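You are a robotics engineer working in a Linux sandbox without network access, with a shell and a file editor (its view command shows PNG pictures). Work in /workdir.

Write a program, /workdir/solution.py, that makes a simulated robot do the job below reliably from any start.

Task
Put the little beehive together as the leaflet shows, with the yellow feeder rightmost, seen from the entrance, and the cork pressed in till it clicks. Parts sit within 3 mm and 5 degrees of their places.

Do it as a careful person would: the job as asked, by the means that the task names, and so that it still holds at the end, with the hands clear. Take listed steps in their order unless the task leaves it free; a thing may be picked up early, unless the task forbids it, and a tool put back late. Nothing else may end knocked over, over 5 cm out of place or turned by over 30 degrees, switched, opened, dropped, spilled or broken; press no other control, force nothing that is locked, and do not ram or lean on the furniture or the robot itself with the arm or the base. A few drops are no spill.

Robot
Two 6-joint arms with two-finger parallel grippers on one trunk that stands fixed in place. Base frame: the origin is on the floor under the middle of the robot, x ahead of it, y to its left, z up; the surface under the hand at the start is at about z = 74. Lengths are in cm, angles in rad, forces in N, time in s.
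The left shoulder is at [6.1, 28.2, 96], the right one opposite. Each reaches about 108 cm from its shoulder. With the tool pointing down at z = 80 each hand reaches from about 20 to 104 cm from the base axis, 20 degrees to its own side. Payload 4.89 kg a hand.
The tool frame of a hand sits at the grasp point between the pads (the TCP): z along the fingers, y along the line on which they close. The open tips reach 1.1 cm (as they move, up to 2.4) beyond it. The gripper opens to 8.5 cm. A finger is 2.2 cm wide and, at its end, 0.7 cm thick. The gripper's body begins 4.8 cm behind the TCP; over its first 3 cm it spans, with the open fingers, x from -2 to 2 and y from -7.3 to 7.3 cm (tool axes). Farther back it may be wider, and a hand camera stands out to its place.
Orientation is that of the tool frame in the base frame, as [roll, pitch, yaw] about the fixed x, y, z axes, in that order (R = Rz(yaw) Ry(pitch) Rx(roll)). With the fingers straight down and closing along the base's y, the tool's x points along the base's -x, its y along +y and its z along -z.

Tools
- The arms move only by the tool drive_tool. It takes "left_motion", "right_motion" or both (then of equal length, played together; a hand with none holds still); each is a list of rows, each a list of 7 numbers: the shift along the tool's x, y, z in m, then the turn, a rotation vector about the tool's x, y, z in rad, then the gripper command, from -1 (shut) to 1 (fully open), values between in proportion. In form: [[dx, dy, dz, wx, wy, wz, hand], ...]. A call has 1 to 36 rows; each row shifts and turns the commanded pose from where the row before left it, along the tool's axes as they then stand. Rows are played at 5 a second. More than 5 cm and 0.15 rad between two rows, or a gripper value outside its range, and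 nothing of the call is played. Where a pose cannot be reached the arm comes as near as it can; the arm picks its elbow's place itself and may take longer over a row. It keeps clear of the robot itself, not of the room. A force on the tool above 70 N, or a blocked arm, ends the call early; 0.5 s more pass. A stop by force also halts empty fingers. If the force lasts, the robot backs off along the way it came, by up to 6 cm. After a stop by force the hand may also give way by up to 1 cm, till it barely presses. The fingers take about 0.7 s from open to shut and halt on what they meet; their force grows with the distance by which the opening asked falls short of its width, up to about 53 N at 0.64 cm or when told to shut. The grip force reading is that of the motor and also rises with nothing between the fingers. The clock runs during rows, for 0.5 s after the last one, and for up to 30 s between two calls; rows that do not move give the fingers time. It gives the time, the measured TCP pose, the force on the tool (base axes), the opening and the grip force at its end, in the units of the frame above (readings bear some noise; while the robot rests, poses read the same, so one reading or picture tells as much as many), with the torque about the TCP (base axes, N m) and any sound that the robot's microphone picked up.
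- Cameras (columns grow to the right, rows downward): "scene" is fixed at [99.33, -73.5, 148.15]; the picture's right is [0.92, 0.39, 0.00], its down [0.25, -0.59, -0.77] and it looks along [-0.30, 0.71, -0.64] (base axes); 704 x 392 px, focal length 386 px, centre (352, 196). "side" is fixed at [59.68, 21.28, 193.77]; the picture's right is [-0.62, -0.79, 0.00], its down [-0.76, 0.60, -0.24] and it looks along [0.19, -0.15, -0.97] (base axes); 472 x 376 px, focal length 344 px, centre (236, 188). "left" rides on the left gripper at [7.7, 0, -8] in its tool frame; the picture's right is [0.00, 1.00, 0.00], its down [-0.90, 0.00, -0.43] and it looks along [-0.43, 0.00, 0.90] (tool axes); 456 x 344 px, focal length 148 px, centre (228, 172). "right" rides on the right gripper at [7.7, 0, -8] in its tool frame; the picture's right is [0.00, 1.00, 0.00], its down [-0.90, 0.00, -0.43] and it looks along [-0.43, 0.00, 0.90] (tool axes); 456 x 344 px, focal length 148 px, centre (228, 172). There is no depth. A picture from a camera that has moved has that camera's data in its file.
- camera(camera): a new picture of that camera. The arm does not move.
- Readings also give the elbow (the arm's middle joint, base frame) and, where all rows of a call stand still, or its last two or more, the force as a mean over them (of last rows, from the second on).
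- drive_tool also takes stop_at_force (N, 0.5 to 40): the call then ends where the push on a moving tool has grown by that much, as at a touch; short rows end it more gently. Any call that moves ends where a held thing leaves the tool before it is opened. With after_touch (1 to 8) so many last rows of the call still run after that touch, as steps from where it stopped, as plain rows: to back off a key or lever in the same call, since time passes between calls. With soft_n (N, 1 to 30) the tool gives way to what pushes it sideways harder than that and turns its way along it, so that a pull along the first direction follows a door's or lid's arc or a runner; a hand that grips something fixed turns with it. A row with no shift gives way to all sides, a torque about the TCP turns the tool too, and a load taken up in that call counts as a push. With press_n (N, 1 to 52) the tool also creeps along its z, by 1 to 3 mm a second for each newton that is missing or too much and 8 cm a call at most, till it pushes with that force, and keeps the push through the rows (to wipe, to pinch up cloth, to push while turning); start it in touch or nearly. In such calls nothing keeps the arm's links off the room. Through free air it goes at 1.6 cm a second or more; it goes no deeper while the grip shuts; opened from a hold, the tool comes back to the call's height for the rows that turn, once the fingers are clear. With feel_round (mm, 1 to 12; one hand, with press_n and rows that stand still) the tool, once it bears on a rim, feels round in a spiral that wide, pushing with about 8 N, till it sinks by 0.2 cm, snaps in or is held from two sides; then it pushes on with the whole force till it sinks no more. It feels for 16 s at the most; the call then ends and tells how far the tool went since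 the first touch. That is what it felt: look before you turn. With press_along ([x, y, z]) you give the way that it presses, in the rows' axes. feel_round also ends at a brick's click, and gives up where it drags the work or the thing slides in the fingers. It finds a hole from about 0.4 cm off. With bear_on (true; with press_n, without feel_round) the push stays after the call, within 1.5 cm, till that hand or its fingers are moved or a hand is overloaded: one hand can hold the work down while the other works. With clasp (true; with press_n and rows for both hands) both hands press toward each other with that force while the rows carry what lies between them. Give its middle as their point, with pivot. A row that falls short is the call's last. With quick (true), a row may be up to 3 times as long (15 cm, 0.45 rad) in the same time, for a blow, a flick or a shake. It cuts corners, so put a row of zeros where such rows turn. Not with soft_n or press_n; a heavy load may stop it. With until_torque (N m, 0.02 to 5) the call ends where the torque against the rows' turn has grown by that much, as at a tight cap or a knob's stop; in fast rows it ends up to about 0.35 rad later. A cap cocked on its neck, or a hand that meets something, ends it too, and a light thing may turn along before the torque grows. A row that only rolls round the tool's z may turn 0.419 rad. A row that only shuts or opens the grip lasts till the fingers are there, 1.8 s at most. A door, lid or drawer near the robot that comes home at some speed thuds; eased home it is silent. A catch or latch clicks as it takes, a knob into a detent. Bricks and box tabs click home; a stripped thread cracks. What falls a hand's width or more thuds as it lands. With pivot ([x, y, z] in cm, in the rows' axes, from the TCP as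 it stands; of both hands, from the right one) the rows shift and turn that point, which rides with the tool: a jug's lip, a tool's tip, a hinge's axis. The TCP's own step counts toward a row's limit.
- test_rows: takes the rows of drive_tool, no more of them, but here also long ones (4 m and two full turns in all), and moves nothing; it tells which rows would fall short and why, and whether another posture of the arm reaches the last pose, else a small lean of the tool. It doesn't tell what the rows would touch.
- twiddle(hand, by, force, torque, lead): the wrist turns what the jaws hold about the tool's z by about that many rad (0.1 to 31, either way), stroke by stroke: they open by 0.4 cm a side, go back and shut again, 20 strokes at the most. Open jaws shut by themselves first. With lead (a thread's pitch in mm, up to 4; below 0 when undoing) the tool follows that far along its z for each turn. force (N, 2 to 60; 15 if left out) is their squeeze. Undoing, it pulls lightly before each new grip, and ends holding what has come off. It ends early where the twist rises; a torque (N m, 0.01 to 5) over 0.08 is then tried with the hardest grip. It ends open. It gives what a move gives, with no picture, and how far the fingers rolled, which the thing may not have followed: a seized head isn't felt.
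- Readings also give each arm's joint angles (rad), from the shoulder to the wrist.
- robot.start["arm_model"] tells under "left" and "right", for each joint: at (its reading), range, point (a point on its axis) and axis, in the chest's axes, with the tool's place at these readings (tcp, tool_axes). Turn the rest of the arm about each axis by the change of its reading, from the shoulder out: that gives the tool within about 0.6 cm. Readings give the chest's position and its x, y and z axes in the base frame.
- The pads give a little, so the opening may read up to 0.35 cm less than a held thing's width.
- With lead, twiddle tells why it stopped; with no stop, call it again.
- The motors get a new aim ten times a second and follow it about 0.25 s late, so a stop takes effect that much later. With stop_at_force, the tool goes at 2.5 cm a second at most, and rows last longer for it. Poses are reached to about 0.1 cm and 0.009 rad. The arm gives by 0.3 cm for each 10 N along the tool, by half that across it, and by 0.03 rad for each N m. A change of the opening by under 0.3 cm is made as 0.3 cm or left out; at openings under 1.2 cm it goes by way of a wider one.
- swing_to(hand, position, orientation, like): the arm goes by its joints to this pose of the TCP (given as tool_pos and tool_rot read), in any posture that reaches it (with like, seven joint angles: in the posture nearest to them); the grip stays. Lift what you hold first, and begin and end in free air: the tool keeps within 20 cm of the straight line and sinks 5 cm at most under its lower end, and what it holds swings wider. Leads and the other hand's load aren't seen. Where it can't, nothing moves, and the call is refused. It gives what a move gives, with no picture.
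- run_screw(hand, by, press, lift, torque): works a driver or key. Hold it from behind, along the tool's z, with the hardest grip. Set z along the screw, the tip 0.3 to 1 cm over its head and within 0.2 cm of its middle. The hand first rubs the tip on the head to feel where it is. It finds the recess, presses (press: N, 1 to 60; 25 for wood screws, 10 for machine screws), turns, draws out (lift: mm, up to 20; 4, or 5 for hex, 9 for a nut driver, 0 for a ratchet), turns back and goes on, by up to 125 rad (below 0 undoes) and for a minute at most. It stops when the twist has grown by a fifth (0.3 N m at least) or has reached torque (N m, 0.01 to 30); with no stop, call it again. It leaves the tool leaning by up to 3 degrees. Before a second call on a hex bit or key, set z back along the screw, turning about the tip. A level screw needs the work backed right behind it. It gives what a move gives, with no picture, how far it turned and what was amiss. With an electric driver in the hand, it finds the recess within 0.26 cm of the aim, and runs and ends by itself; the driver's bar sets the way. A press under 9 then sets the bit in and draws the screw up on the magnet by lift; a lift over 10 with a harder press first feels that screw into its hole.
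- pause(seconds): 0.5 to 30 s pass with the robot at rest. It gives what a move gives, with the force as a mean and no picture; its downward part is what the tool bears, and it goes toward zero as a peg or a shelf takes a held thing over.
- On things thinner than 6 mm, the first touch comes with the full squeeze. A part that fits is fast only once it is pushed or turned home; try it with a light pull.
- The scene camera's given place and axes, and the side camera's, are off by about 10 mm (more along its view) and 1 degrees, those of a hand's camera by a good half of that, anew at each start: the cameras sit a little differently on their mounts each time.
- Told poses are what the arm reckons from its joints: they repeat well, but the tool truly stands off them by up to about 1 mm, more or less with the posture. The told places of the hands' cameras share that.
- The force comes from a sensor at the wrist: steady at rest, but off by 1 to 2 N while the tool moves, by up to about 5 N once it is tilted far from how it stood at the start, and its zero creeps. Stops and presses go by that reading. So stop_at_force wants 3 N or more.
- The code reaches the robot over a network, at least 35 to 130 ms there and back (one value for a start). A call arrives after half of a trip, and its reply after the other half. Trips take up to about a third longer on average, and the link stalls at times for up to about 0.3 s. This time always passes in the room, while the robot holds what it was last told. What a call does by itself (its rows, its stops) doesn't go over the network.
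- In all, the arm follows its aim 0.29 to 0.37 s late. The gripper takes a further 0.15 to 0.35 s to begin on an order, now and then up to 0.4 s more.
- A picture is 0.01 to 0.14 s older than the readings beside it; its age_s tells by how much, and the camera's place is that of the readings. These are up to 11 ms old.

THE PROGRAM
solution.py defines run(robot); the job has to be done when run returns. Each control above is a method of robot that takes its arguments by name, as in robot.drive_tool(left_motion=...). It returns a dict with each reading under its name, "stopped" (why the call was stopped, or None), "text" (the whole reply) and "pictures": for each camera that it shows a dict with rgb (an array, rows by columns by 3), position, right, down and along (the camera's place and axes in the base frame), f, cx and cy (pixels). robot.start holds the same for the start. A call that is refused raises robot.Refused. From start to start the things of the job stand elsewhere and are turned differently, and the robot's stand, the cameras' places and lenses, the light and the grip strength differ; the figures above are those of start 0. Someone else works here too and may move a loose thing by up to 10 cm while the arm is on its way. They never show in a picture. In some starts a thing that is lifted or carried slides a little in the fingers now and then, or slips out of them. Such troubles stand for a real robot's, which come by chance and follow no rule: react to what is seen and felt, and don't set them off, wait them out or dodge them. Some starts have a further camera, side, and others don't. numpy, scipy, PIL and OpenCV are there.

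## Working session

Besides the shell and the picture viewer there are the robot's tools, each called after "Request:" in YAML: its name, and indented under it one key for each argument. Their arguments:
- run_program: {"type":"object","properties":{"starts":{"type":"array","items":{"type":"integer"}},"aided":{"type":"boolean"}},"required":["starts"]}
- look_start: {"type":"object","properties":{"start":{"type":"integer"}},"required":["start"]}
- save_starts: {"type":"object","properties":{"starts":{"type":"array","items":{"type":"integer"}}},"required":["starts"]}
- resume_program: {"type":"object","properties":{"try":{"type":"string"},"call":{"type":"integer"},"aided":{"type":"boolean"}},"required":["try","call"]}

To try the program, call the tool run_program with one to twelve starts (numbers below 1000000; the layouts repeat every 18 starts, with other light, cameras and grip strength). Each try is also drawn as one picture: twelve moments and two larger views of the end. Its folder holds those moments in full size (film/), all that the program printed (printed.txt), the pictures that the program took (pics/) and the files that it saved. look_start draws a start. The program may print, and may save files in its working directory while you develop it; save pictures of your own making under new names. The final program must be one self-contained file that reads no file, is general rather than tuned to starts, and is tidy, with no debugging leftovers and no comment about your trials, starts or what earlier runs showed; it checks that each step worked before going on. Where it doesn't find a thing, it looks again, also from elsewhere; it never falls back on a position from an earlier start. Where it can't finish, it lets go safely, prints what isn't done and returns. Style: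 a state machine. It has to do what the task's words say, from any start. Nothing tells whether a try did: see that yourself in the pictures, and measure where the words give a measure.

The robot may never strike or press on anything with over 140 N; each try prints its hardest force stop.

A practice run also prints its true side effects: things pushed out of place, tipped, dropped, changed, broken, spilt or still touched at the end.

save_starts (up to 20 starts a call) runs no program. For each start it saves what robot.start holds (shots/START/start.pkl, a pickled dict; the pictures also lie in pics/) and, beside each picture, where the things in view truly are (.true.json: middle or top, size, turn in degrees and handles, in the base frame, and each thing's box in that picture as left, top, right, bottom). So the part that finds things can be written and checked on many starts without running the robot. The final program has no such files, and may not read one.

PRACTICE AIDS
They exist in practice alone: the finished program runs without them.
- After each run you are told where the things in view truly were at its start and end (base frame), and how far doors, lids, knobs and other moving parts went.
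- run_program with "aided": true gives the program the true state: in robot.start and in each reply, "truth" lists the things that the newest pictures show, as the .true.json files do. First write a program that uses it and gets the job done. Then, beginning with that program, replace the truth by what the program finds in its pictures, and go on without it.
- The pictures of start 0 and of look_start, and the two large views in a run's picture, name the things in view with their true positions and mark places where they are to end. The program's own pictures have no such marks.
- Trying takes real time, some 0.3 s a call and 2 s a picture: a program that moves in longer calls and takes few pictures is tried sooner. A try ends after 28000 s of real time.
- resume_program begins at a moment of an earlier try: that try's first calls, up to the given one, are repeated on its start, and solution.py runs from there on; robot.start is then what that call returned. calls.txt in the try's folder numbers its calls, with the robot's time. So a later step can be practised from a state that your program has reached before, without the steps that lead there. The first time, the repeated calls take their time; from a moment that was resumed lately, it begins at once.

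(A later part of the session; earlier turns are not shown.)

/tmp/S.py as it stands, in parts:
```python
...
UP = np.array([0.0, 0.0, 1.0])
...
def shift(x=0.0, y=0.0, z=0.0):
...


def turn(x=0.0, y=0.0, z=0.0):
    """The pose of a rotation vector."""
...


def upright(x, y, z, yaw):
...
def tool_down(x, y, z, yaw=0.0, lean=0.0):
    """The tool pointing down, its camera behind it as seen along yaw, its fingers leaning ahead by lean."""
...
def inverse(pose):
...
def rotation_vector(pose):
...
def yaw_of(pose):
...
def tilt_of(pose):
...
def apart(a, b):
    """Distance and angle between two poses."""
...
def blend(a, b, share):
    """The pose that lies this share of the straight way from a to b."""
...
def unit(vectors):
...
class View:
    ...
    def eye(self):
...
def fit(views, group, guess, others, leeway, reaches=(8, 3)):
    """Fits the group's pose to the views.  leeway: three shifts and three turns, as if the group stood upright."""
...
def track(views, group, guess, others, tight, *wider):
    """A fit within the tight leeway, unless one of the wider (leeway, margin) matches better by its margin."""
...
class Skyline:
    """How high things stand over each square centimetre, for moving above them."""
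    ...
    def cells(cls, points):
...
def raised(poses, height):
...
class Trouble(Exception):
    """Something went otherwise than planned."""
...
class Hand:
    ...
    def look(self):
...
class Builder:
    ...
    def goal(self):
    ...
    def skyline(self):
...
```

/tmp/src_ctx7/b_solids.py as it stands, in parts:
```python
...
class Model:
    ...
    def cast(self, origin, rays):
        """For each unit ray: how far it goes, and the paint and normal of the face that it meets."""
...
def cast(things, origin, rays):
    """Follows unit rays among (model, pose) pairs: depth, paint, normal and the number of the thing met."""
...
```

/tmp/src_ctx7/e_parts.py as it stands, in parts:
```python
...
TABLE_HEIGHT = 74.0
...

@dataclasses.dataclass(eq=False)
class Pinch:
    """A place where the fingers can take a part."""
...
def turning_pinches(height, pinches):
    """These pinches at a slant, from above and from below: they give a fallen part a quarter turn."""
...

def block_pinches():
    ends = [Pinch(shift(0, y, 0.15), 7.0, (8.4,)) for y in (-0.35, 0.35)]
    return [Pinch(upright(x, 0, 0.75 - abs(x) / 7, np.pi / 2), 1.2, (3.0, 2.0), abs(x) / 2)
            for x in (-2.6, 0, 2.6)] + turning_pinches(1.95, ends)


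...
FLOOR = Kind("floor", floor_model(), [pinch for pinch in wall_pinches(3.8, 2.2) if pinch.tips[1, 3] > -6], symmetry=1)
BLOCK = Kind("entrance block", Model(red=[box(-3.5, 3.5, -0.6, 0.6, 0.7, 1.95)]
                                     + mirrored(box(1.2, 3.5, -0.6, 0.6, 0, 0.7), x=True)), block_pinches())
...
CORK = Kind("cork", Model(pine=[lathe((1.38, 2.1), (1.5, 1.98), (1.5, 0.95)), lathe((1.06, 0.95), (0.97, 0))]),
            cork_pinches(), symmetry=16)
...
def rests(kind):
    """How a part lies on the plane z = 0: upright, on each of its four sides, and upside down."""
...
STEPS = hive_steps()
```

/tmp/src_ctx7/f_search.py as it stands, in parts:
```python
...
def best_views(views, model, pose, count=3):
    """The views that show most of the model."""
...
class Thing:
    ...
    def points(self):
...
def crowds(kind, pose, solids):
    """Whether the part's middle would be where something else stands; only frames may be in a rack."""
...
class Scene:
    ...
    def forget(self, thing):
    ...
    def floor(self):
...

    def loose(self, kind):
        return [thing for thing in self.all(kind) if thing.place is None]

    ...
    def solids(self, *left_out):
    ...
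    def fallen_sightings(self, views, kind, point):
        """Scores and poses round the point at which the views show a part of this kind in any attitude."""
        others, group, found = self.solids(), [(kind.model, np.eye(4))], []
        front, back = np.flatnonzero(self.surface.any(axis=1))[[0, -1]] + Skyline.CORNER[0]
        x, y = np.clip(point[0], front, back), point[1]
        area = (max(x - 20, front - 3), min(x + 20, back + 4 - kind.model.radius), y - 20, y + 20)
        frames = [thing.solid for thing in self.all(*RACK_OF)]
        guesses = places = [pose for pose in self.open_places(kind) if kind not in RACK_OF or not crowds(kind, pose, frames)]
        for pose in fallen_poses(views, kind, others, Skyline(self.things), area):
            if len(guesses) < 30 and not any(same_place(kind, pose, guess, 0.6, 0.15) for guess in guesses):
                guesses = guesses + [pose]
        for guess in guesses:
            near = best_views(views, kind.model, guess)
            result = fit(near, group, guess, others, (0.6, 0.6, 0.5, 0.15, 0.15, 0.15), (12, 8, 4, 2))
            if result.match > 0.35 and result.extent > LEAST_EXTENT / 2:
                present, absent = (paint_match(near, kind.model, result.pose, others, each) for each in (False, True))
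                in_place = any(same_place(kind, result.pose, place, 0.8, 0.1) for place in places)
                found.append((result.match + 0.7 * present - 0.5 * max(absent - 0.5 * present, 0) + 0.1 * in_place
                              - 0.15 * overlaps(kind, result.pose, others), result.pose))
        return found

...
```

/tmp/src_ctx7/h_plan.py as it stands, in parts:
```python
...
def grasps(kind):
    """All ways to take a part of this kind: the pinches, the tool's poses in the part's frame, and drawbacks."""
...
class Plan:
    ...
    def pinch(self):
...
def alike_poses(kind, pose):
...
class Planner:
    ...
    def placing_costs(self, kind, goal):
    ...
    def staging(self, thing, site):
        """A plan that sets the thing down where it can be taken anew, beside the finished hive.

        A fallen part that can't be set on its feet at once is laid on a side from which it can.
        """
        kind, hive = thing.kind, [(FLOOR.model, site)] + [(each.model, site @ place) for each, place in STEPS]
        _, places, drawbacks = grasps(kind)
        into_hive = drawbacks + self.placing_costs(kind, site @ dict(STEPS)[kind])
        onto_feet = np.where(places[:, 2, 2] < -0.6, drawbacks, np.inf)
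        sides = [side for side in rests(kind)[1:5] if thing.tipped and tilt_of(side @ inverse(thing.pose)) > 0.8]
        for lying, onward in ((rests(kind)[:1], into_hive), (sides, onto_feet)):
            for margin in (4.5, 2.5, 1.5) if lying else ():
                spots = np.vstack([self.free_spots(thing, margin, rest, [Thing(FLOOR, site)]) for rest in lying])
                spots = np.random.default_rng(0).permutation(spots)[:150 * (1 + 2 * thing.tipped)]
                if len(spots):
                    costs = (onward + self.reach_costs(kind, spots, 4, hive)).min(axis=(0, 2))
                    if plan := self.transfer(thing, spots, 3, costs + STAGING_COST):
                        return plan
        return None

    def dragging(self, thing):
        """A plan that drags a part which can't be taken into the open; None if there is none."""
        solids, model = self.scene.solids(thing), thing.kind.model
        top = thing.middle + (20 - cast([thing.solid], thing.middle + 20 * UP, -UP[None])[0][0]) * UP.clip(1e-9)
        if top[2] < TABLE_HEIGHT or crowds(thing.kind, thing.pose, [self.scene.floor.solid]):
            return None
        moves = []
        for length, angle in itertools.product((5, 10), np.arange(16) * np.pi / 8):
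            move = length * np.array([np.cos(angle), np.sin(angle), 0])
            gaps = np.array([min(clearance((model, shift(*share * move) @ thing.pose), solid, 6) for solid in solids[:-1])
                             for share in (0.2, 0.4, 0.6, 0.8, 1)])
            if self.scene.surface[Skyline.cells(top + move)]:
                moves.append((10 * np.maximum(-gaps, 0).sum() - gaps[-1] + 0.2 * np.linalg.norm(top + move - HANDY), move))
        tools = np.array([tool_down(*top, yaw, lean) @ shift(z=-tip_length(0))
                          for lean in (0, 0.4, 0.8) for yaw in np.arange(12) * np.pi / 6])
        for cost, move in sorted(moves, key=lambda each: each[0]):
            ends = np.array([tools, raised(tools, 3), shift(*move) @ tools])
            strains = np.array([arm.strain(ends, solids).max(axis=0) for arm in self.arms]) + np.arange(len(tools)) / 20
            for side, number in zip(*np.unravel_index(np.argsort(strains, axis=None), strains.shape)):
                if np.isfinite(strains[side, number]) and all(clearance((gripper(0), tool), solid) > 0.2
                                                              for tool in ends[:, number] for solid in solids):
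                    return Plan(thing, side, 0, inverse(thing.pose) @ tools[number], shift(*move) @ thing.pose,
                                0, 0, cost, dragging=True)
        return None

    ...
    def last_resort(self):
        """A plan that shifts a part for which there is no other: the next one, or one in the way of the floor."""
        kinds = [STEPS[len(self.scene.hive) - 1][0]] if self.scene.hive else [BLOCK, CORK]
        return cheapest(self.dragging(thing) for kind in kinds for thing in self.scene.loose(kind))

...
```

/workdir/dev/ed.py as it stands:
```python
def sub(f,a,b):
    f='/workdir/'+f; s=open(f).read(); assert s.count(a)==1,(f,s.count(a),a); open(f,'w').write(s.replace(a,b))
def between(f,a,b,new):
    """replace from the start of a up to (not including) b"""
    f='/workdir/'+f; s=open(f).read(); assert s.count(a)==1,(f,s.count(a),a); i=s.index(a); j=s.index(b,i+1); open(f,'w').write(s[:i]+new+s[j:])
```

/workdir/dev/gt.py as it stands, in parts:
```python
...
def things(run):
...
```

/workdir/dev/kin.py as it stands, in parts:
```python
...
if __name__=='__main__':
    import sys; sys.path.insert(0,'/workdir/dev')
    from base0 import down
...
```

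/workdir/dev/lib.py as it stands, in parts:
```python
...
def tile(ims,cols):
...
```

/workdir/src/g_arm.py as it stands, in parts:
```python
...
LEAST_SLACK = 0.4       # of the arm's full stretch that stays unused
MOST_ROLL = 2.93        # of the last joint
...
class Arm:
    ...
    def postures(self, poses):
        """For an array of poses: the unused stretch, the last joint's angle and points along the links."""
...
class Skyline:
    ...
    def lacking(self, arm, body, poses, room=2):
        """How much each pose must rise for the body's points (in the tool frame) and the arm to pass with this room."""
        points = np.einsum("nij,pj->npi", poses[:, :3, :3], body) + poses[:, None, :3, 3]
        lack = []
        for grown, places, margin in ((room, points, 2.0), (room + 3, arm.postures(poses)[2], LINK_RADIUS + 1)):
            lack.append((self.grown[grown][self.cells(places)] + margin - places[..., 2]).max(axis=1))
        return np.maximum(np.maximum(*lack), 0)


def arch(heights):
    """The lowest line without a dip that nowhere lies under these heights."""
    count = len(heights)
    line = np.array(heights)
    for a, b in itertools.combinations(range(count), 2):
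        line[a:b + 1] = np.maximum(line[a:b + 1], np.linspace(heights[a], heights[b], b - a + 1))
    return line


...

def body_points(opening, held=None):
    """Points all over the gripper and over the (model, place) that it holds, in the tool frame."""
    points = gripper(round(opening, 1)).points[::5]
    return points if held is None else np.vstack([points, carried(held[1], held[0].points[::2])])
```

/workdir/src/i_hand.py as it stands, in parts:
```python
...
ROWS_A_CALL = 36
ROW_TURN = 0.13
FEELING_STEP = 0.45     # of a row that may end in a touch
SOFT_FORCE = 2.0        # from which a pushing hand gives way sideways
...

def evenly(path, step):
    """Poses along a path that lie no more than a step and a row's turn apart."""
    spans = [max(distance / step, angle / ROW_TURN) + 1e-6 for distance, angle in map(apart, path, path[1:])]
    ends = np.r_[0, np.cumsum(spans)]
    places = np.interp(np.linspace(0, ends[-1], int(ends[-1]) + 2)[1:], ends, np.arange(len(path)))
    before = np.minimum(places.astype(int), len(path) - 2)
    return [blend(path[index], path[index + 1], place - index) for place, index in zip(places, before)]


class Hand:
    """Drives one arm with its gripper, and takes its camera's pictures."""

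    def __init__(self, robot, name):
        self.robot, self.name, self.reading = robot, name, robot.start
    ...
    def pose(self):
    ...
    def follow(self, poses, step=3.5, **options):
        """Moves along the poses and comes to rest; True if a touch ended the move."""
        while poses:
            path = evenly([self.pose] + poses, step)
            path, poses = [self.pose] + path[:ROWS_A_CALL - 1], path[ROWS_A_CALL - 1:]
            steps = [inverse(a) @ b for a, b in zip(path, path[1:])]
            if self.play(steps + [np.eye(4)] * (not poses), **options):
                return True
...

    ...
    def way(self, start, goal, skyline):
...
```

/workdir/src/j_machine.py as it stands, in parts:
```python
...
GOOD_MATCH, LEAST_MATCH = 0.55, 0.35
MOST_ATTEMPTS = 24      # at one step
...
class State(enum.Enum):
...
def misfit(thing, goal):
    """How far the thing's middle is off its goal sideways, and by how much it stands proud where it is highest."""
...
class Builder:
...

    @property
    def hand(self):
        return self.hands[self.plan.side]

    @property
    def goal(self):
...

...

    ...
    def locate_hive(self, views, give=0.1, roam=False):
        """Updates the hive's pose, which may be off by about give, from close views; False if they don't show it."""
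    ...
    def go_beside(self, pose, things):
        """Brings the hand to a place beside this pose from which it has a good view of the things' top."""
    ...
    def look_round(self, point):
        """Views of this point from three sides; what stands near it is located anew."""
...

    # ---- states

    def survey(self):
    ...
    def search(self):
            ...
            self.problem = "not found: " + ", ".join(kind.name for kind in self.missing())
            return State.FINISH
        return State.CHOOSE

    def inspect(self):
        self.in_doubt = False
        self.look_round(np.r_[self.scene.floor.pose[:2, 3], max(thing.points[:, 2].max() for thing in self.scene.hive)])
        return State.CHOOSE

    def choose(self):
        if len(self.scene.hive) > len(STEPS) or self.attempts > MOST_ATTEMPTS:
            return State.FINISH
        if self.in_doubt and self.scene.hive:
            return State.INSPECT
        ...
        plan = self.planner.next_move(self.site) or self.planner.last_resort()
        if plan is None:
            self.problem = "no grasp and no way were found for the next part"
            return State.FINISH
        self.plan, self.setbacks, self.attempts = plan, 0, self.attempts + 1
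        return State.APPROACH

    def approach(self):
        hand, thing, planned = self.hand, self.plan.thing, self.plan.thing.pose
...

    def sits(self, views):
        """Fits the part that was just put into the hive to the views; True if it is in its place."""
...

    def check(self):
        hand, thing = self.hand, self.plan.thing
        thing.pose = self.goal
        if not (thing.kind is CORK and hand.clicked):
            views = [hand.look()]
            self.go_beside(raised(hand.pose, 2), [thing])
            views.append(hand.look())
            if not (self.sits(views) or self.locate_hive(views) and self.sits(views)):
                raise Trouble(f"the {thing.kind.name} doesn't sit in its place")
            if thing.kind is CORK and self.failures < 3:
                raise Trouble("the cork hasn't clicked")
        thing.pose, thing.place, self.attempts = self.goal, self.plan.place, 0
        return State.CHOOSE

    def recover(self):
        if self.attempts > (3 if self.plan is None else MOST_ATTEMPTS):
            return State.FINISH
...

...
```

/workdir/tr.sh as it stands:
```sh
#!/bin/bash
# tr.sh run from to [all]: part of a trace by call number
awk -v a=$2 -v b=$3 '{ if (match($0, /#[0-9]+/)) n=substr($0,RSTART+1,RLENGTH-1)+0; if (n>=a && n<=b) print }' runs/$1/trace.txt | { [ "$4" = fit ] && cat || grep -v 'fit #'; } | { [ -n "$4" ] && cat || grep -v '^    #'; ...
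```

```bash
cd /workdir/dev && export OMP_NUM_THREADS=1 OPENBLAS_NUM_THREADS=1 && cat > /tmp/e2.py <<'E'
import sys; sys.path.insert(0,'/workdir/dev')
from ed import *
between('src/g_arm.py','def arch(heights):','def body_points(','''def arch(places, heights):
    """The lowest line without a dip that nowhere lies under these heights."""
    corners = []
    for x, y in zip(places, heights):
        while len(corners) > 1:
            (x0, y0), (x1, y1) = corners[-2:]
            if (y1 - y0) * (x - x0) > (y - y0) * (x1 - x0):
                break
            corners.pop()
        corners.append((x, y))
    return np.interp(places, *np.transpose(corners))


def route(arm, skyline, body, start, goal, room=2):
    """Poses from above the start to above the goal, over all that stands between; None if there is no way.

    They lie closest near the ends, where the hand is low among the things.  Where the straight way
    is out of reach, one that is pulled in toward the shoulder is tried.
    """
    shares = (1 - np.cos(np.linspace(0, np.pi, 61))) / 2
    least_slack = min(room * LEAST_SLACK / 4, arm.postures(start[None])[0][0] - 0.05)
    swing = yaw_of(goal @ inverse(start))
    tilt = rotation_vector(inverse(start) @ turn(z=-swing) @ goal)
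    for pull, swing in itertools.product((0, 12, 24), (swing, swing - np.copysign(2 * np.pi, swing))):
        turned = np.clip((shares - 0.15) / 0.7, 0, 1) if pull else shares
        poses = np.tile(np.eye(4), (len(shares), 1, 1))
        poses[:, :3, :3] = (Rotation.from_rotvec(np.outer(turned, swing * UP)).as_matrix() @ start[:3, :3]
                            @ Rotation.from_rotvec(np.outer(turned, tilt)).as_matrix())
        poses[:, :3, 3] = start[:3, 3] + np.outer(shares, goal[:3, 3] - start[:3, 3])
        pulled = pull * np.minimum(4 * np.minimum(shares, 1 - shares), 1)
        poses[:, :2, 3] -= pulled[:, None] * unit(poses[:, :2, 3] - arm.base[:2])
        poses[:, 0, 3] = np.maximum(poses[:, 0, 3], min(skyline.front + 6, start[0, 3], goal[0, 3]))
        if np.abs(np.unwrap(arm.postures(poses)[1])).max() < MOST_ROLL + 0.08:
            lack = skyline.lacking(arm, body, poses, room)
            lack[1:-1] = np.max([lack[:-2], lack[1:-1], lack[2:]], axis=0)
            poses[:, 2, 3] = arch(shares, poses[:, 2, 3] + lack)
            if arm.postures(poses)[0].min() > least_slack:
                return list(poses)
    return None


''')
sub('src/g_arm.py','''        points = np.einsum("nij,pj->npi", poses[:, :3, :3], body) + poses[:, None, :3, 3]
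''','''        points = body @ poses[:, :3, :3].transpose(0, 2, 1) + poses[:, None, :3, 3]
''')
between('src/i_hand.py','def evenly(path, step):','class Hand:','''def evenly(path, step):
    """Poses along a path that lie no more than a row apart; they linger at bends, which the arm would cut."""
    moves = np.diff([pose[:3, 3] for pose in path], axis=0)
    spans = np.array([max(distance / step, angle / ROW_TURN, -move[2] / ROW_DESCENT) + 1e-6
                      for (distance, angle), move in zip(map(apart, path, path[1:]), moves)])
    bends = np.linalg.norm(np.diff(moves / spans[:, None], axis=0), axis=1) / 2
    ends = np.cumsum(np.c_[np.r_[0, bends], spans])
    places = np.interp(np.linspace(0, ends[-1], int(ends[-1]) + 2)[1:], ends, np.arange(1, len(ends) + 1) // 2)
    before = np.minimum(places.astype(int), len(path) - 2)
    return [blend(path[index], path[index + 1], place - index) for place, index in zip(places, before)]


''')
sub('src/i_hand.py','''FEELING_STEP = ''','''ROW_DESCENT = 1.6       # slow enough for the robot's own stop to keep an unforeseen blow light
FEELING_STEP = ''')
sub('src/i_hand.py','''        while poses:
            path = evenly([self.pose] + poses, step)
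            path, poses = [self.pose] + path[:ROWS_A_CALL - 1], path[ROWS_A_CALL - 1:]
''','''        poses = evenly([self.pose] + poses, step) if poses else []
        while poses:
            path = evenly([self.pose, poses[0]], 1.3 * step) if apart(self.pose, poses[0])[0] > 1.3 * step else poses[:1]
            path, poses = [self.pose] + (path + poses[1:])[:ROWS_A_CALL - 1], (path + poses[1:])[ROWS_A_CALL - 1:]
''')
E
python3 /tmp/e2.py; sed -n '/def follow/,/return False/p' ../src/i_hand.py
```

```text
    def follow(self, poses, step=3.5, **options):
        """Moves along the poses and comes to rest; True if a touch ended the move."""
        poses = evenly([self.pose] + poses, step) if poses else []
        while poses:
            path = evenly([self.pose, poses[0]], 1.3 * step) if apart(self.pose, poses[0])[0] > 1.3 * step else poses[:1]
            path, poses = [self.pose] + (path + poses[1:])[:ROWS_A_CALL - 1], (path + poses[1:])[ROWS_A_CALL - 1:]
            steps = [inverse(a) @ b for a, b in zip(path, path[1:])]
            if self.play(steps + [np.eye(4)] * (not poses), **options):
                return True
            distance, angle = apart(self.pose, path[-1])
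            if distance > 1 or angle > 0.08:
                raise Trouble(f"the {self.name} arm fell short of its pose")
        return False
```

```bash
cd /workdir/dev && export OMP_NUM_THREADS=1 OPENBLAS_NUM_THREADS=1 && python3 - <<'E'
from ed import *
between('src/i_hand.py','''            path = evenly([self.pose, poses[0]], 1.3''','''            steps = [inverse(a)''','''            count = ROWS_A_CALL - 4
            path, poses = [self.pose] + evenly([self.pose, poses[0]], step) + poses[1:count], poses[count:]
''')
E
python3 l4.py | awk 'NR<5 || /grasp/ || /gap (-|0\.[0-5])/'; cat > /tmp/t.py <<'E'
import sys; sys.path.insert(0,'/workdir/dev')
from fl import *
a=tool_down(70,0,80); P=evenly([a,raised(a,20),shift(30,0,20)@a,shift(30)@a],3.5); print(np.array(P)[:,[0,2],3].T)
print(len(evenly([a,a],3.5)),len(evenly([a,a,raised(a,-3)],0.45)))
E
python3 /tmp/t.py; (time python3 p1.py > /tmp/new2.txt) 2>&1 | grep real; paste /tmp/new.txt /tmp/new2.txt | awk '{print $2,"old",$6,$8,$9,"new",$15,$17,$18}'
```

```text
[[-0.55  0.75  0.38 98.61]
 [ 0.62  0.66 -0.42  3.31]
 [-0.57  0.   -0.83 88.53]
 [ 0.    0.    0.    1.  ]]
grasp 244 [94.25  6.01 81.02] [2.01] False
grasp 261 [94.25  6.01 81.02] [2.02] True
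[[ 70.    70.    70.    70.    70.    70.    70.    70.    72.04  75.45  78.86  82.27  85.68  89.09  92.5   95.91  99.32 100.   100.   100.   100.   100.   100.   100.   100.   100.   100.   100.
  100.   100.   100.   100.  ]
 [ 83.41  86.82  90.23  93.64  97.05 100.   100.   100.   100.   100.   100.   100.   100.   100.   100.   100.   100.   100.   100.    98.71  97.15  95.59  94.03  92.47  90.91  89.36  87.8   86.24
   84.68  83.12  81.56  80.  ]]
1 7
real	6m38.093s
L0 old 0 30 t6 new 12 20 t29
L1 old 10 18 t29 new 10 18 t30
L2 old 0 20 t6 new 0 20 t7
L3 old 0 31 t116 new 0 31 t122
L4 old 27 26 t59 new 27 26 t63
L5 old 18 36 t35 new 18 36 t38
L6 old 5 15 t34 new 5 15 t40
L7 old 0 42 t67 new 0 42 t80
L8 old 0 24 t7 new 0 24 t8
L9 old 0 29 t8 new 0 29 t9
L10 old 0 22 t7 new 0 22 t8
L11 old 0 27 t10 new 0 27 t12
L12 old 0 27 t8 new 0 27 t9
L13 old 5 21 t39 new 5 21 t56
L14 old 7 25 t34 new 7 26 t42
L15 old 7 22 t121 new 7 22 t123
L16 old 7 22 t30 new 7 22 t34
L17 old 10 23 t37 new 10 23 t38
```

```bash
cd /workdir; for r in runs/0{10,11,12,13,26,27}_*; do grep -n "left the tool" $r/trace.txt 2>/dev/null | grep -v TROUBLE | while IFS=: read n rest; do p=$(head -n $n $r/trace.txt | grep "^== " | tail -1 | sed 's/  */ /g' | cut -c4-36); s=$(head -n $n $r/trace.txt | grep -oE "^[A-Z_]+ " | tail -1); echo "${r#runs/} $s $p | $(echo $rest | grep -oE '\[[^]]*\]' | tail -n +1 | grep -vE '[0-9]{6}' | head -1)"; done; done; ls -d runs/0{10,11,12,13,26,27}_* | wc -l; ./tr.sh 027_start74 156 172 all | cut -c1-140
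```

```text
010_start20 GRASP  feeder at [ 74.7 42.15 75.72 -0.2 | [74.7, 42.19, 92.75]
011_start0 PRESS  cork at [89.04 -3.89 74.04 0.01 - | [82.79, 8.79, 101.95]
011_start20 CARRY  deep frame at [ 78.8 40.71 75.73  | [85.35, 17.74, 101.82]
011_start20 GRASP  deep frame at [ 74.81 42.26 75.7  | [74.86, 42.17, 89.64]
011_start28 PRESS  cork at [102.2 -4.47 73.73 0. -0. | [79.44, -0.61, 101.98]
012_start36 GRASP  feeder at [ 72.92 48.52 75.63 0.1 | [72.83, 48.12, 89.09]
012_start39 CARRY  shallow frame at [ 98.34 -16.14 7 | [94.01, -14.71, 98.26]
012_start46 PRESS  cork at [102.07 -4.33 74.09 0.03  | [79.53, -0.53, 103.96]
013_start56 GRASP  feeder at [ 74.67 42.24 75.69 0.  | [74.64, 42.23, 88.93]
013_start56 CARRY  inner cover at [105. 18.4 74.02 0 | [98.03, 23.09, 93.73]
026_start74 CARRY  deep frame at [ 70.84 43.62 75.67 | [82.9, 13.66, 102.58]
026_start77 CARRY  cork at [ 89.94 -47.98 74.03 0.01 | [75.52, -25.17, 104.25]
026_start79 GRASP  shallow frame at [ 85.42 -29.23 7 | [84.04, -31.46, 85.08]
026_start82 CARRY  queen excluder at [73.52 20.68 73 | [65.47, 19.08, 87.31]
026_start83 CARRY  shallow frame at [ 74.73 -36.58 7 | [81.87, -11.44, 104.24]
027_start74 SEAT  feeder at [ 74.66 42.22 75.69 -0. | [79.74, 10.84, 95.13]
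027_start83 GRASP  shallow frame at [ 62.81 -23.55 7 | [62.43, -22.95, 85.57]
027_start83 GRASP  shallow frame at [ 62.44 -22.04 7 | [62.81, -23.25, 91.85]
027_start83 CARRY  shallow frame at [97.01 2.61 73.8 | [91.8, -1.25, 110.0]
027_start84 CARRY  entrance block at [ 66.51 3. 74.0 | [80.36, 10.98, 83.06]
027_start86 GRASP  feeder at [75.39 35.54 75.71 0.02 | [75.31, 35.86, 90.47]
027_start86 GRASP  inner cover at [100.63 1.17 74.02 | [94.16, 6.03, 80.02]
55
 #156 t261 l rows 12 [82.65, 16.05, 102.25] w 1.79 F [0.4, -0.1, -0.5] T [0.01, 0.06, 0.0]
 hold [ 0.09 0. 0.05 0. -0.86 0. ] err [ 0. -0.02 0.03] yaw 0.4 tilt 0.4/0
 hive [79.14 5.63 74.03 -0.03 0.04 84.39] err [0.04 0.04 0.08] yaw 0.4 tilt 0.0/0
 #158 t263 l rows 3 [79.81, 10.88, 102.25] w 1.79 F [0.2, -0.2, -0.4] T [0.05, 0.07, -0.02]
SEAT #158 real 309
 hold [ 0.09 0. 0.05 0. -0.86 0. ] err [ 0. -0.02 0.04] yaw -0.5 tilt 0.2/1
 hive [79.11 5.64 74.05 -0.02 0. 84.35] err [0.01 0.05 0.1 ] yaw 0.3 tilt 0.0/0
 #160 t264 l rows 2 sf5.0 [79.71, 10.82, 102.24] w 1.79 F [0.6, -0.5, -0.5] T [0.07, 0.1, -0.03]
 #161 t268 l rows 23 sf5.0 [79.74, 10.84, 95.13] w 0.0 F [0.1, -0.3, 0.0] T [0.04, 0.02, 0.0]  the held thing left the tool; the commanded p
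 TROUBLE Trouble('the feeder left the fingers')
RECOVER #161 real 314
 #162 t270 l rows 2 [79.73, 10.83, 95.1] w 2.2 F [0.0, -0.2, 0.0] T [0.02, -0.01, 0.01]
SEARCH #162 real 315
 #163 t272 l rows 6 [79.7, 10.83, 104.44] w 2.2 F [0.0, -0.3, -0.4] T [0.05, 0.0, -0.02]
 #164 t275 l rows 13 [79.83, 11.82, 104.45] w 2.2 F [-0.1, -0.4, 0.5] T [0.06, 0.0, -0.01]
 #165 t277 l rows 2 [79.83, 11.82, 104.45] w 8.51 F [-0.1, -0.2, 0.4] T [0.03, -0.01, -0.01]
 #167 t280 l rows 12 [80.64, 10.82, 103.12] w 8.51 F [0.3, 0.0, 0.9] T [0.01, 0.06, 0.0]
 #169 t283 l rows 12 [79.83, 9.94, 103.02] w 8.51 F [0.1, -0.1, 0.4] T [0.03, 0.02, -0.02]
 hive [79.12 5.63 74.03 -0.05 0.01 84.4 ] err [0.01 0.04 0.08] yaw 0.4 tilt 0.0/0
 locate queen excluder True err [ 0.07 0.03 -0.05] yaw 0.1 tilt 0.2/0
 locate cork True err [ 0.03 0. -0.04] yaw 4.7 tilt 0.0/0
 station [79.64 10.84 88.72]
 FOUND feeder [ 79.58 10.1 78.2 -3.38 -4.12 -95.7 ] err [ 0.06 -0.39 -0.02] yaw 0.2 tilt 4.7/0
CHOOSE #170 real 341
FINISH #170 real 353
 #171 t306 l rows 14 [55.91, 46.13, 107.95] w 8.51 F [0.6, -0.3, 0.0] T [0.07, 0.09, -0.01]
 #172 t308 r rows 2 [56.1, -46.21, 107.96] w 8.51 F [-0.5, 0.4, 0.3] T [-0.04, -0.07, 0.01]
```

```bash
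cd /workdir/dev && cat s3.py s1.py | head -60; cat sv.py; ls ../runs/027_start84/pics | grep png | tail -4 | xargs; ls ../runs/027_start74/pics | grep png | tail -4 | xargs
```

```text
"""planner state at the end of a run: why no plan"""
from s2 import *
import re
def arms_of(run):
    st=pickle.load(open(f"/workdir/shots/{int(run.split('start')[1])%18}/start.pkl",'rb'))
    return [Arm(st,h) for h in HANDS]
def state(run,i=-1):
    s,sc,kind,T=setup(run,i)
    l=[l for l in open(f'/workdir/runs/{run}/trace.txt') if 'FOUND' in l][i]
    v=np.array(re.search(r'\[(.*?)\]',l)[1].split(),float); th=Thing(kind,shift(*v[:3])@turn(*np.radians(v[3:]))); sc.things.append(th)
    return sc,th,Planner(arms_of(run),sc)
if __name__=='__main__':
  for run in sys.argv[1:]:
    sc,th,pl=state(run); solids=sc.solids(th); P,G,D=grasps(th.kind)
    print(run,th.kind.name,th.middle,th.pose[2,:3],'near',[(t.kind.name,round(float(clearance(th.solid,t.solid,6)),1)) for t in sc.without(th) if clearance(th.solid,t.solid,6)<6])
    c0,ways=pl.takings(th); c1,_=pl.takings(th,solids)
    ok=[(s,n) for s in (0,1) for n in range(len(P)) if np.isfinite(c1[s,0,n])]
    room=[(s,n) for s,n in ok if finger_room(P[n],th.pose@ways[s,n],th.solid,solids)[0]]
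    print('   reach',np.isfinite(c0).sum(),'links',len(ok),'room',len(room),[(s,P[n].width,round(float(c1[s,0,n]),1)) for s,n in room[:6]])
    t0=time.time(); p=pl.staging(th,sc.floor.pose); print('   plan',p and (p.side,p.pinch.width,round(p.cost,1),p.goal[:3,3],p.goal[2,:3]),round(time.time()-t0))
"""s1.py run index [stations]: pictures of a search, with the truth of the sought kind"""
from fl import *
def searches(run): return pickle.load(open(f'/workdir/runs/{run}/search.pkl','rb'))
def scene_of(s):
    sc=Scene(); sc.things=[Thing(KINDS[n],p) for n,p in s['things']]; return sc
if __name__=='__main__':
    rows=[]
    for a in sys.argv[1:]:
        run,i,st=a.split(':'); s=searches(run)[int(i)]; st=int(st)
        vs=[view(run,v) for v in s['views'][3*st:3*st+3]]
        rows.append(np.hstack([v.raw[:250,48:408] for v in vs]))
    Image.fromarray(np.vstack(rows)).save('/tmp/a.png')
"""sv.py run n[,n..] [scale] [box]: show views with the fitted models"""
from fl import *
run=sys.argv[1]; ns=[int(x) for x in sys.argv[2].split(',')]; sc=int(sys.argv[3]) if len(sys.argv)>3 else 2
box=[int(x) for x in sys.argv[4].split(',')] if len(sys.argv)>4 else [60,20,400,344]
F=fits(run); ims=[]
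for n in ns:
    fs=[f for f in F if f['n']==n]
    best={}
    for f in fs:
        k=tuple(g[0] for g in f['group'])
        if k not in best or f['match']>best[k]['match']+0.1: best[k]=f
    im=None
    for f,col in zip(best.values(),[(255,0,255),(0,255,255),(255,255,0)]):
        v=view(run,f['views'][-1])
        if im is None: im=cv2.resize(v.raw,None,fx=sc,fy=sc,interpolation=cv2.INTER_CUBIC)
        print(n,[g[0] for g in f['group']],round(float(f['match']),2))
        if not os.environ.get('RAW'):
          for p in edge_marks(v,unpack(f['group']),f['pose'],unpack(f['others'])).pixels:
            q=((p+0.5)*sc-0.5); cv2.circle(im,(int(q[0]*16),int(q[1]*16)),12,col,-1,cv2.LINE_AA,4)
    ims.append(im[box[1]*sc:box[3]*sc,box[0]*sc:box[2]*sc])
side(ims,'/tmp/a.png')
040_left.png 048_left.png 050_left.png 053_left.png
189_left.png 197_left.png 199_left.png 201_left.png
```

```bash
cd /workdir/dev && export OMP_NUM_THREADS=1 OPENBLAS_NUM_THREADS=1 && cat s2.py | head -30; python3 s1.py 027_start84:-1:0 027_start74:-1:0; python3 s3.py 027_start84 027_start74; sed -n 1,205p ../src/f_search.py | grep -n "^def \|^[A-Z]" 
```

```text
"""replay the fallen search on saved searches: first station whose views have the lost part within 22 cm"""
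from s1 import *
import time, multiprocessing as mp
def cases(prefix):
    out=[]
    for d in sorted(glob.glob(f'/workdir/runs/{prefix}*')):
        run=os.path.basename(d)
        if os.path.exists(d+'/search.pkl'): out+=[(run,i) for i,s in enumerate(searches(run)) if s['views']]
    return out
def setup(run,i):
    s=searches(run)[i]; sc=scene_of(s)
    sc.surface=Skyline.covered(np.vstack([t.points for t in survey_things(run)]))
    floor=sc.floor
    for t in sc.things:
        rel=inverse(floor.pose)@t.pose
        if t is floor: t.place=np.eye(4)
        elif any(k is t.kind and same_place(k,rel,p,0.5) for k,p in STEPS): t.place=rel
    kind=[k for k in INVENTORY if k.pinches and len(sc.all(k))<INVENTORY[k]][0]
    T=[t for t in s['truth'][0] if NAMES.get(t['name']) is kind]
    T=max(T,key=lambda t:min([np.linalg.norm(t['centre']-x.middle) for x in sc.all(kind)]+[99])) if T else None
    return s,sc,kind,T
def go(c):
    run,i=c; s,sc,kind,T=setup(run,i); t0=time.time()
    vs=[view(run,v) for v in s['views'][:3]]; point=carried(s['last'],kind.model.middle)

    F=sorted(sc.fallen_sightings(vs,kind,point),key=lambda e:-e[0]); L=[]
    for sco,p in F:
        if not any(same_place(kind,p,q,0.5,0.2) for _,q in L): L.append((sco,p))
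    c0=np.array(T['centre']) if T else np.zeros(3)
    return f"{run[-2:]}:{i} {kind.name[:13]:13s} {c0.round(0)} t{T and T['tilt']} d{np.linalg.norm((c0-point)[:2]):.0f} {time.time()-t0:.0f}s "+' '.join(f"({a:.2f} e{np.linalg.norm(Thing(kind,p).middle-c0):.1f} t{np.degrees(tilt_of(p)):.0f})" for a,p in L[:2])
027_start84 entrance block [78.51  8.75 76.25] [ 0.17 -0.99  0.01] near [('roof', 5.6), ('floor', -0.2)]
   reach 4 links 2 room 1 [(0, 7.0, 5.0)]
   plan None 8
027_start74 feeder [79.56 10.5  83.08] [0.08 0.01 1.  ] near [('deep box', -0.3), ('queen excluder', 2.3), ('floor', 0.7), ('deep frame', 0.6), ('deep frame', 2.8), ('entrance block', 1.1)]
   reach 182 links 182 room 0 []
   plan None 7
5:CELL = 0.4
6:SURE_SCORE, FAIR_SCORE, HINT_SCORE = 0.95, 0.8, 0.65      # of a sighting
7:LEAST_EXTENT = 150      # pixels of edges
8:WORK_AREA = (52.0, 118.0, -72.0, 78.0)
9:OUTLOOKS = unit(np.random.default_rng(0).normal(size=(400, 3)))     # directions all round a part
12:def light_gain(views):
22:def likeness(colours, own):
36:def painted(view, paint):
43:def paint_map(views, paint, height, area):
56:def top_pattern(model, rest):
76:def likely_poses(views, kind, look, rest, area, count):
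106:def silhouettes(model):
148:def fallen_poses(views, kind, solids, skyline, area, count=12):
185:def paint_match(views, model, pose, others, absent=False):
201:def best_views(views, model, pose, count=3):
```

View /tmp/a.png

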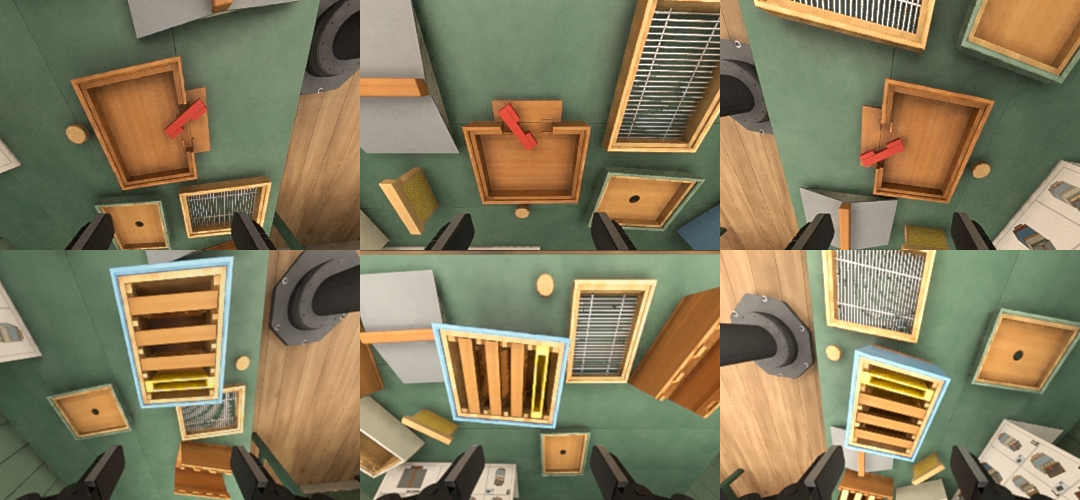

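```bash
cd /workdir/dev && export OMP_NUM_THREADS=1 OPENBLAS_NUM_THREADS=1 && cat > /tmp/e3.py <<'E'
import sys; sys.path.insert(0,'/workdir/dev')
from ed import *
M='src/j_machine.py'
between('src/e_parts.py','def block_pinches():','@dataclasses.dataclass(eq=False)\nclass Kind','''def lifting_pinch(tips, width):
    """A pinch by which a fallen part is only lifted out of a tight spot."""
    return Pinch(tips, width, (width + 1.6, width + 0.8), 3.0, (-0.35, 0, 0.35))


def block_pinches():
    tops = [Pinch(upright(x, 0, 0.75 - abs(x) / 7, np.pi / 2), 1.2, (3.0, 2.0), abs(x) / 2) for x in (-2.6, 0, 2.6)]
    ends = [Pinch(shift(0, y, 0.15), 7.0, (8.4,)) for y in (-0.35, 0.35)]
    sides = [lifting_pinch(shift(x, 0, 0.975) @ turn(z=face) @ turn(y=np.pi / 2) @ shift(z=-depth), 1.95)
             for x in (-2.6, -1.2, 1.2, 2.6) for face in (-np.pi / 2, np.pi / 2) for depth in (0.45, 0.1)]
    below = [lifting_pinch(shift(z=1.95) @ turn(x=np.pi) @ pinch.tips, 1.2) for pinch in tops[::2]]
    return tops + turning_pinches(1.95, ends) + sides + below


def cork_pinches():
    headings = [turn(z=angle) for angle in np.arange(16) * np.pi / 8]
    tops = [Pinch(heading @ shift(z=1.1), 3.0, (5.0, 4.0), leans=Pinch.leans[2:-2]) for heading in headings[:8]]
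    aside = [Pinch(heading @ shift(0, y, 0.15), 3.0, (5.0, 4.0)) for heading in headings[:8] for y in (-0.5, 0.5)]
    lengthwise = [lifting_pinch(heading @ shift(-0.9, 0, 1.05) @ turn(y=np.pi / 2), 2.1) for heading in headings[::2]]
    below = [lifting_pinch(heading @ shift(z=1.9) @ turn(x=np.pi), 3.0) for heading in headings[:8:2]]
    return tops + turning_pinches(2.1, aside) + lengthwise + below


''')
between('src/h_plan.py','''        A fallen part that can't be set on its feet''','''            for margin in (4.5''','''        A fallen part that can't be set on its feet at once is laid on a side from which it can, or else
        it is brought into the open as it lies.
        """
        kind, hive = thing.kind, [(FLOOR.model, site)] + [(each.model, site @ place) for each, place in STEPS]
        _, places, drawbacks = grasps(kind)
        into_hive = drawbacks + self.placing_costs(kind, site @ dict(STEPS)[kind])
        onto_feet, onto_side = (np.where(sign * places[:, 2, 2] > 0.6, drawbacks, np.inf) for sign in (-1, 1))
        feet, *sides, back = rests(kind)
        as_it_lies = [rest for rest in sides + [back] if thing.tipped and tilt_of(rest @ inverse(thing.pose)) < 0.8][:1]
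        sides = [side for side in sides if thing.tipped and tilt_of(side @ inverse(thing.pose)) >= 0.8]
        for lying, onward in (([feet], into_hive), (sides, onto_feet),
                              (as_it_lies, onto_side if thing.pose[2, 2] < -0.7 else onto_feet)):
''')
sub('src/h_plan.py','''        top = thing.middle + (20 - cast([thing.solid], thing.middle + 20 * UP, -UP[None])[0][0]) * UP.clip(1e-9)
        if top[2] < TABLE_HEIGHT or crowds(thing.kind, thing.pose, [self.scene.floor.solid]):
            return None
        moves = []
        for length, angle in itertools.product((5, 10), np.arange(16) * np.pi / 8):
''','''        depth = cast([thing.solid], thing.middle + 20 * UP, -UP[None])[0][0]
        on_hive = crowds(thing.kind, thing.pose, [self.scene.floor.solid])
        if depth > 20 + model.radius or on_hive and thing.kind not in (BLOCK, CORK):
            return None
        top, moves = thing.middle + (20 - depth) * UP, []
        for length, angle in itertools.product((2.5,) if on_hive else (5, 10), np.arange(16) * np.pi / 8):
''')
sub('src/h_plan.py','''            if self.scene.surface[Skyline.cells(top + move)]:
''','''            if on_hive or self.scene.surface[Skyline.cells(top + move)]:
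''')
sub('src/f_search.py','''        for guess in guesses:
            near = best_views(views, kind.model, guess)
            result = fit(near, group, guess, others, (0.6, 0.6, 0.5, 0.15, 0.15, 0.15), (12, 8, 4, 2))
''','''        for number, guess in enumerate(guesses):
            near = best_views(views, kind.model, guess)
            result = fit(near, group, guess, others, (0.6, 0.6, 0.5, 0.15, 0.15, 0.15), (12, 8, 4, 2))
            if number < len(places) and (snug := fit(near, group, guess, others, SNUG, (3, 2))).match > result.match - 0.08:
                result = dataclasses.replace(snug, match=max(snug.match, result.match) + 0.02)
''')
sub('src/f_search.py','''WORK_AREA = ''','''SNUG = (0.08, 0.08, 0.04, 0.004, 0.004, 0.01)      # the leeway of a part that sits in its place
WORK_AREA = ''')
between(M,'''    def sits(self, views):''','''    def recover(self):''','''    def check(self):
        hand, thing = self.hand, self.plan.thing
        thing.pose = self.goal
        if not (thing.kind is CORK and hand.clicked):
            views = [hand.look()]
            self.go_beside(raised(hand.pose, 2), [thing])
            views.append(hand.look())
            if not (self.sits(thing, self.plan.place, views)
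                    or self.locate_hive(views) and self.sits(thing, self.plan.place, views)):
                raise Trouble(f"the {thing.kind.name} doesn't sit in its place")
            if thing.kind is CORK and self.failures < 3:
                raise Trouble("the cork hasn't clicked")
        self.count_in(thing, self.plan.place)
        return State.CHOOSE

''')
sub(M,'''    # ---- states
''','''    def sits(self, thing, place, views):
        """Fits a part that is at about this place in the hive to the views; True if it is right in it."""
        goal = self.scene.floor.pose @ place
        found = track(views, [(thing.kind.model, np.eye(4))], goal, self.scene.solids(thing),
                      SNUG, ((0.6, 0.6, 1.0, 0.08, 0.08, 0.06), 0.18))
        if found.match < LEAST_MATCH:
            raise Trouble(f"the {thing.kind.name} isn't seen in its place", thing)
        thing.pose = found.pose
        aside, proud = misfit(thing, goal)
        return aside < 0.5 and proud < 0.4

    def count_in(self, thing, place):
        thing.pose, thing.place, self.attempts = self.scene.floor.pose @ place, place, 0

    def take_stock(self, views):
        """Counts the next part in if the views show that it has come to sit in its place, as a dropped one may."""
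        kind, place = STEPS[len(self.scene.hive) - 1] if self.scene.hive else (None, np.eye(4))
        for thing in self.scene.loose(kind) if kind is not CORK else ():
            for each in alike_poses(kind, place):
                distance, angle = apart(thing.pose, self.scene.floor.pose @ each)
                if distance < 1.2 and angle < 0.15 and self.sits(thing, each, views):
                    self.count_in(thing, each)

    # ---- states
''')
sub(M,'''            return State.FINISH
        return State.CHOOSE

    def inspect(self):
        self.in_doubt = False
        self.look_round(np.r_[self.scene.floor.pose[:2, 3], max(thing.points[:, 2].max() for thing in self.scene.hive)])
        return State.CHOOSE
''','''            return State.FINISH
        if views and self.scene.hive and np.linalg.norm((visited[-1] - self.scene.floor.middle)[:2]) < 16:
            self.in_doubt = False
            self.take_stock(views[-3:])
        return State.CHOOSE

    def inspect(self):
        self.in_doubt = False
        top = max(thing.points[:, 2].max() for thing in self.scene.hive)
        self.take_stock(self.look_round(np.r_[self.scene.floor.pose[:2, 3], top]))
        return State.CHOOSE
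''')
sub(M,'''        if plan is None:
            self.problem = "no grasp and no way were found for the next part"
            return State.FINISH
''','''        if plan is None:
            self.problem = "no grasp and no way were found for the next part"
            self.attempts += MOST_ATTEMPTS // 3 + 1
            for thing in self.scene.loose(self.scene.next_kind):
                self.scene.forget(thing)
            return State.SEARCH if self.attempts <= MOST_ATTEMPTS else State.FINISH
''')
sub('src/f_search.py','''    def loose(self, kind):''','''    @property
    def next_kind(self):
        return STEPS[len(self.hive) - 1][0] if self.hive else FLOOR

    def loose(self, kind):''')
sub(M,'''        kind, place = STEPS[len(self.scene.hive) - 1] if self.scene.hive else (None, np.eye(4))
''','''        kind, place = STEPS[len(self.scene.hive) - 1]
''')
sub('src/h_plan.py','''        kinds = [STEPS[len(self.scene.hive) - 1][0]] if self.scene.hive else [BLOCK, CORK]''','''        kinds = [self.scene.next_kind] if self.scene.hive else [BLOCK, CORK]''')
E
python3 /tmp/e3.py && cd .. && ./build.sh && cd dev && python3 s3.py 027_start84 027_start74; grep -n "def cast" -A22 ../src/b_solids.py | head -40
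```

```text
2378 solution.py
027_start84 entrance block [78.51  8.75 76.25] [ 0.17 -0.99  0.01] near [('roof', 5.6), ('floor', -0.2)]
   reach 62 links 60 room 23 [(0, 7.0, 5.0), (0, 1.95, 3.6), (0, 1.95, 3.6), (0, 1.95, 5.5), (0, 1.95, 3.3), (0, 1.95, 3.6)]
   plan (np.int64(0), 1.95, np.float64(11.5), array([62.69,  6.69, 77.5 ]), array([-1.,  0.,  0.])) 12
027_start74 feeder [79.56 10.5  83.08] [0.08 0.01 1.  ] near [('deep box', -0.3), ('queen excluder', 2.3), ('floor', 0.7), ('deep frame', 0.6), ('deep frame', 2.8), ('entrance block', 1.1)]
   reach 182 links 182 room 0 []
   plan None 7
88:    def cast(self, origin, rays):
89-        """For each unit ray: how far it goes, and the paint and normal of the face that it meets."""
90-        solids, faces = self.planes.shape[:2]
91-        normals = self.planes[..., :3].reshape(-1, 3)
92-        slope = (normals @ rays.T.astype(np.float32)).reshape(solids, faces, -1)
93-        slope[np.abs(slope) < 1e-9] = 1e-9
94-        reach = -(self.planes @ np.r_[origin, 1].astype(np.float32))[..., None] / slope
95-        entering = np.where(slope < 0, reach, -np.inf)
96-        enter = entering.max(axis=1)
97-        enter[(enter > np.where(slope > 0, reach, np.inf).min(axis=1)) | (enter < 0)] = np.inf
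98-        solid, each = enter.argmin(axis=0), np.arange(len(rays))
99-        face = entering[solid, :, each].argmax(axis=1)
100-        return enter[solid, each], self.paints[solid], self.planes[solid, face, :3]
101-
102-
103:def cast(things, origin, rays):
104-    """Follows unit rays among (model, pose) pairs: depth, paint, normal and the number of the thing met."""
105-    depth, paint = np.full(len(rays), np.inf), np.zeros(len(rays), int)
106-    normal, met = np.tile(UP, (len(rays), 1)), np.full(len(rays), -1)
107-    for number, (model, pose) in enumerate(things):
108-        start, local = (origin - pose[:3, 3]) @ pose[:3, :3], rays @ pose[:3, :3]
109-        ends = (np.array([model.low - 0.05, model.high + 0.05]) - start)[:, None] / (local + 1e-12)
110-        enter, leave = ends.min(axis=0).max(axis=1), ends.max(axis=0).min(axis=1)
111-        near = np.flatnonzero((enter < leave) & (leave > 0) & (enter < depth))
112-        if len(near):
113-            reach, paints, normals = model.cast(start, local[near])
114-            nearer = reach < depth[near]
115-            near = near[nearer]
116-            depth[near], paint[near], met[near] = reach[nearer], paints[nearer], number
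117-            normal[near] = normals[nearer] @ pose[:3, :3].T
118-    return depth, paint, normal, met
119-
```

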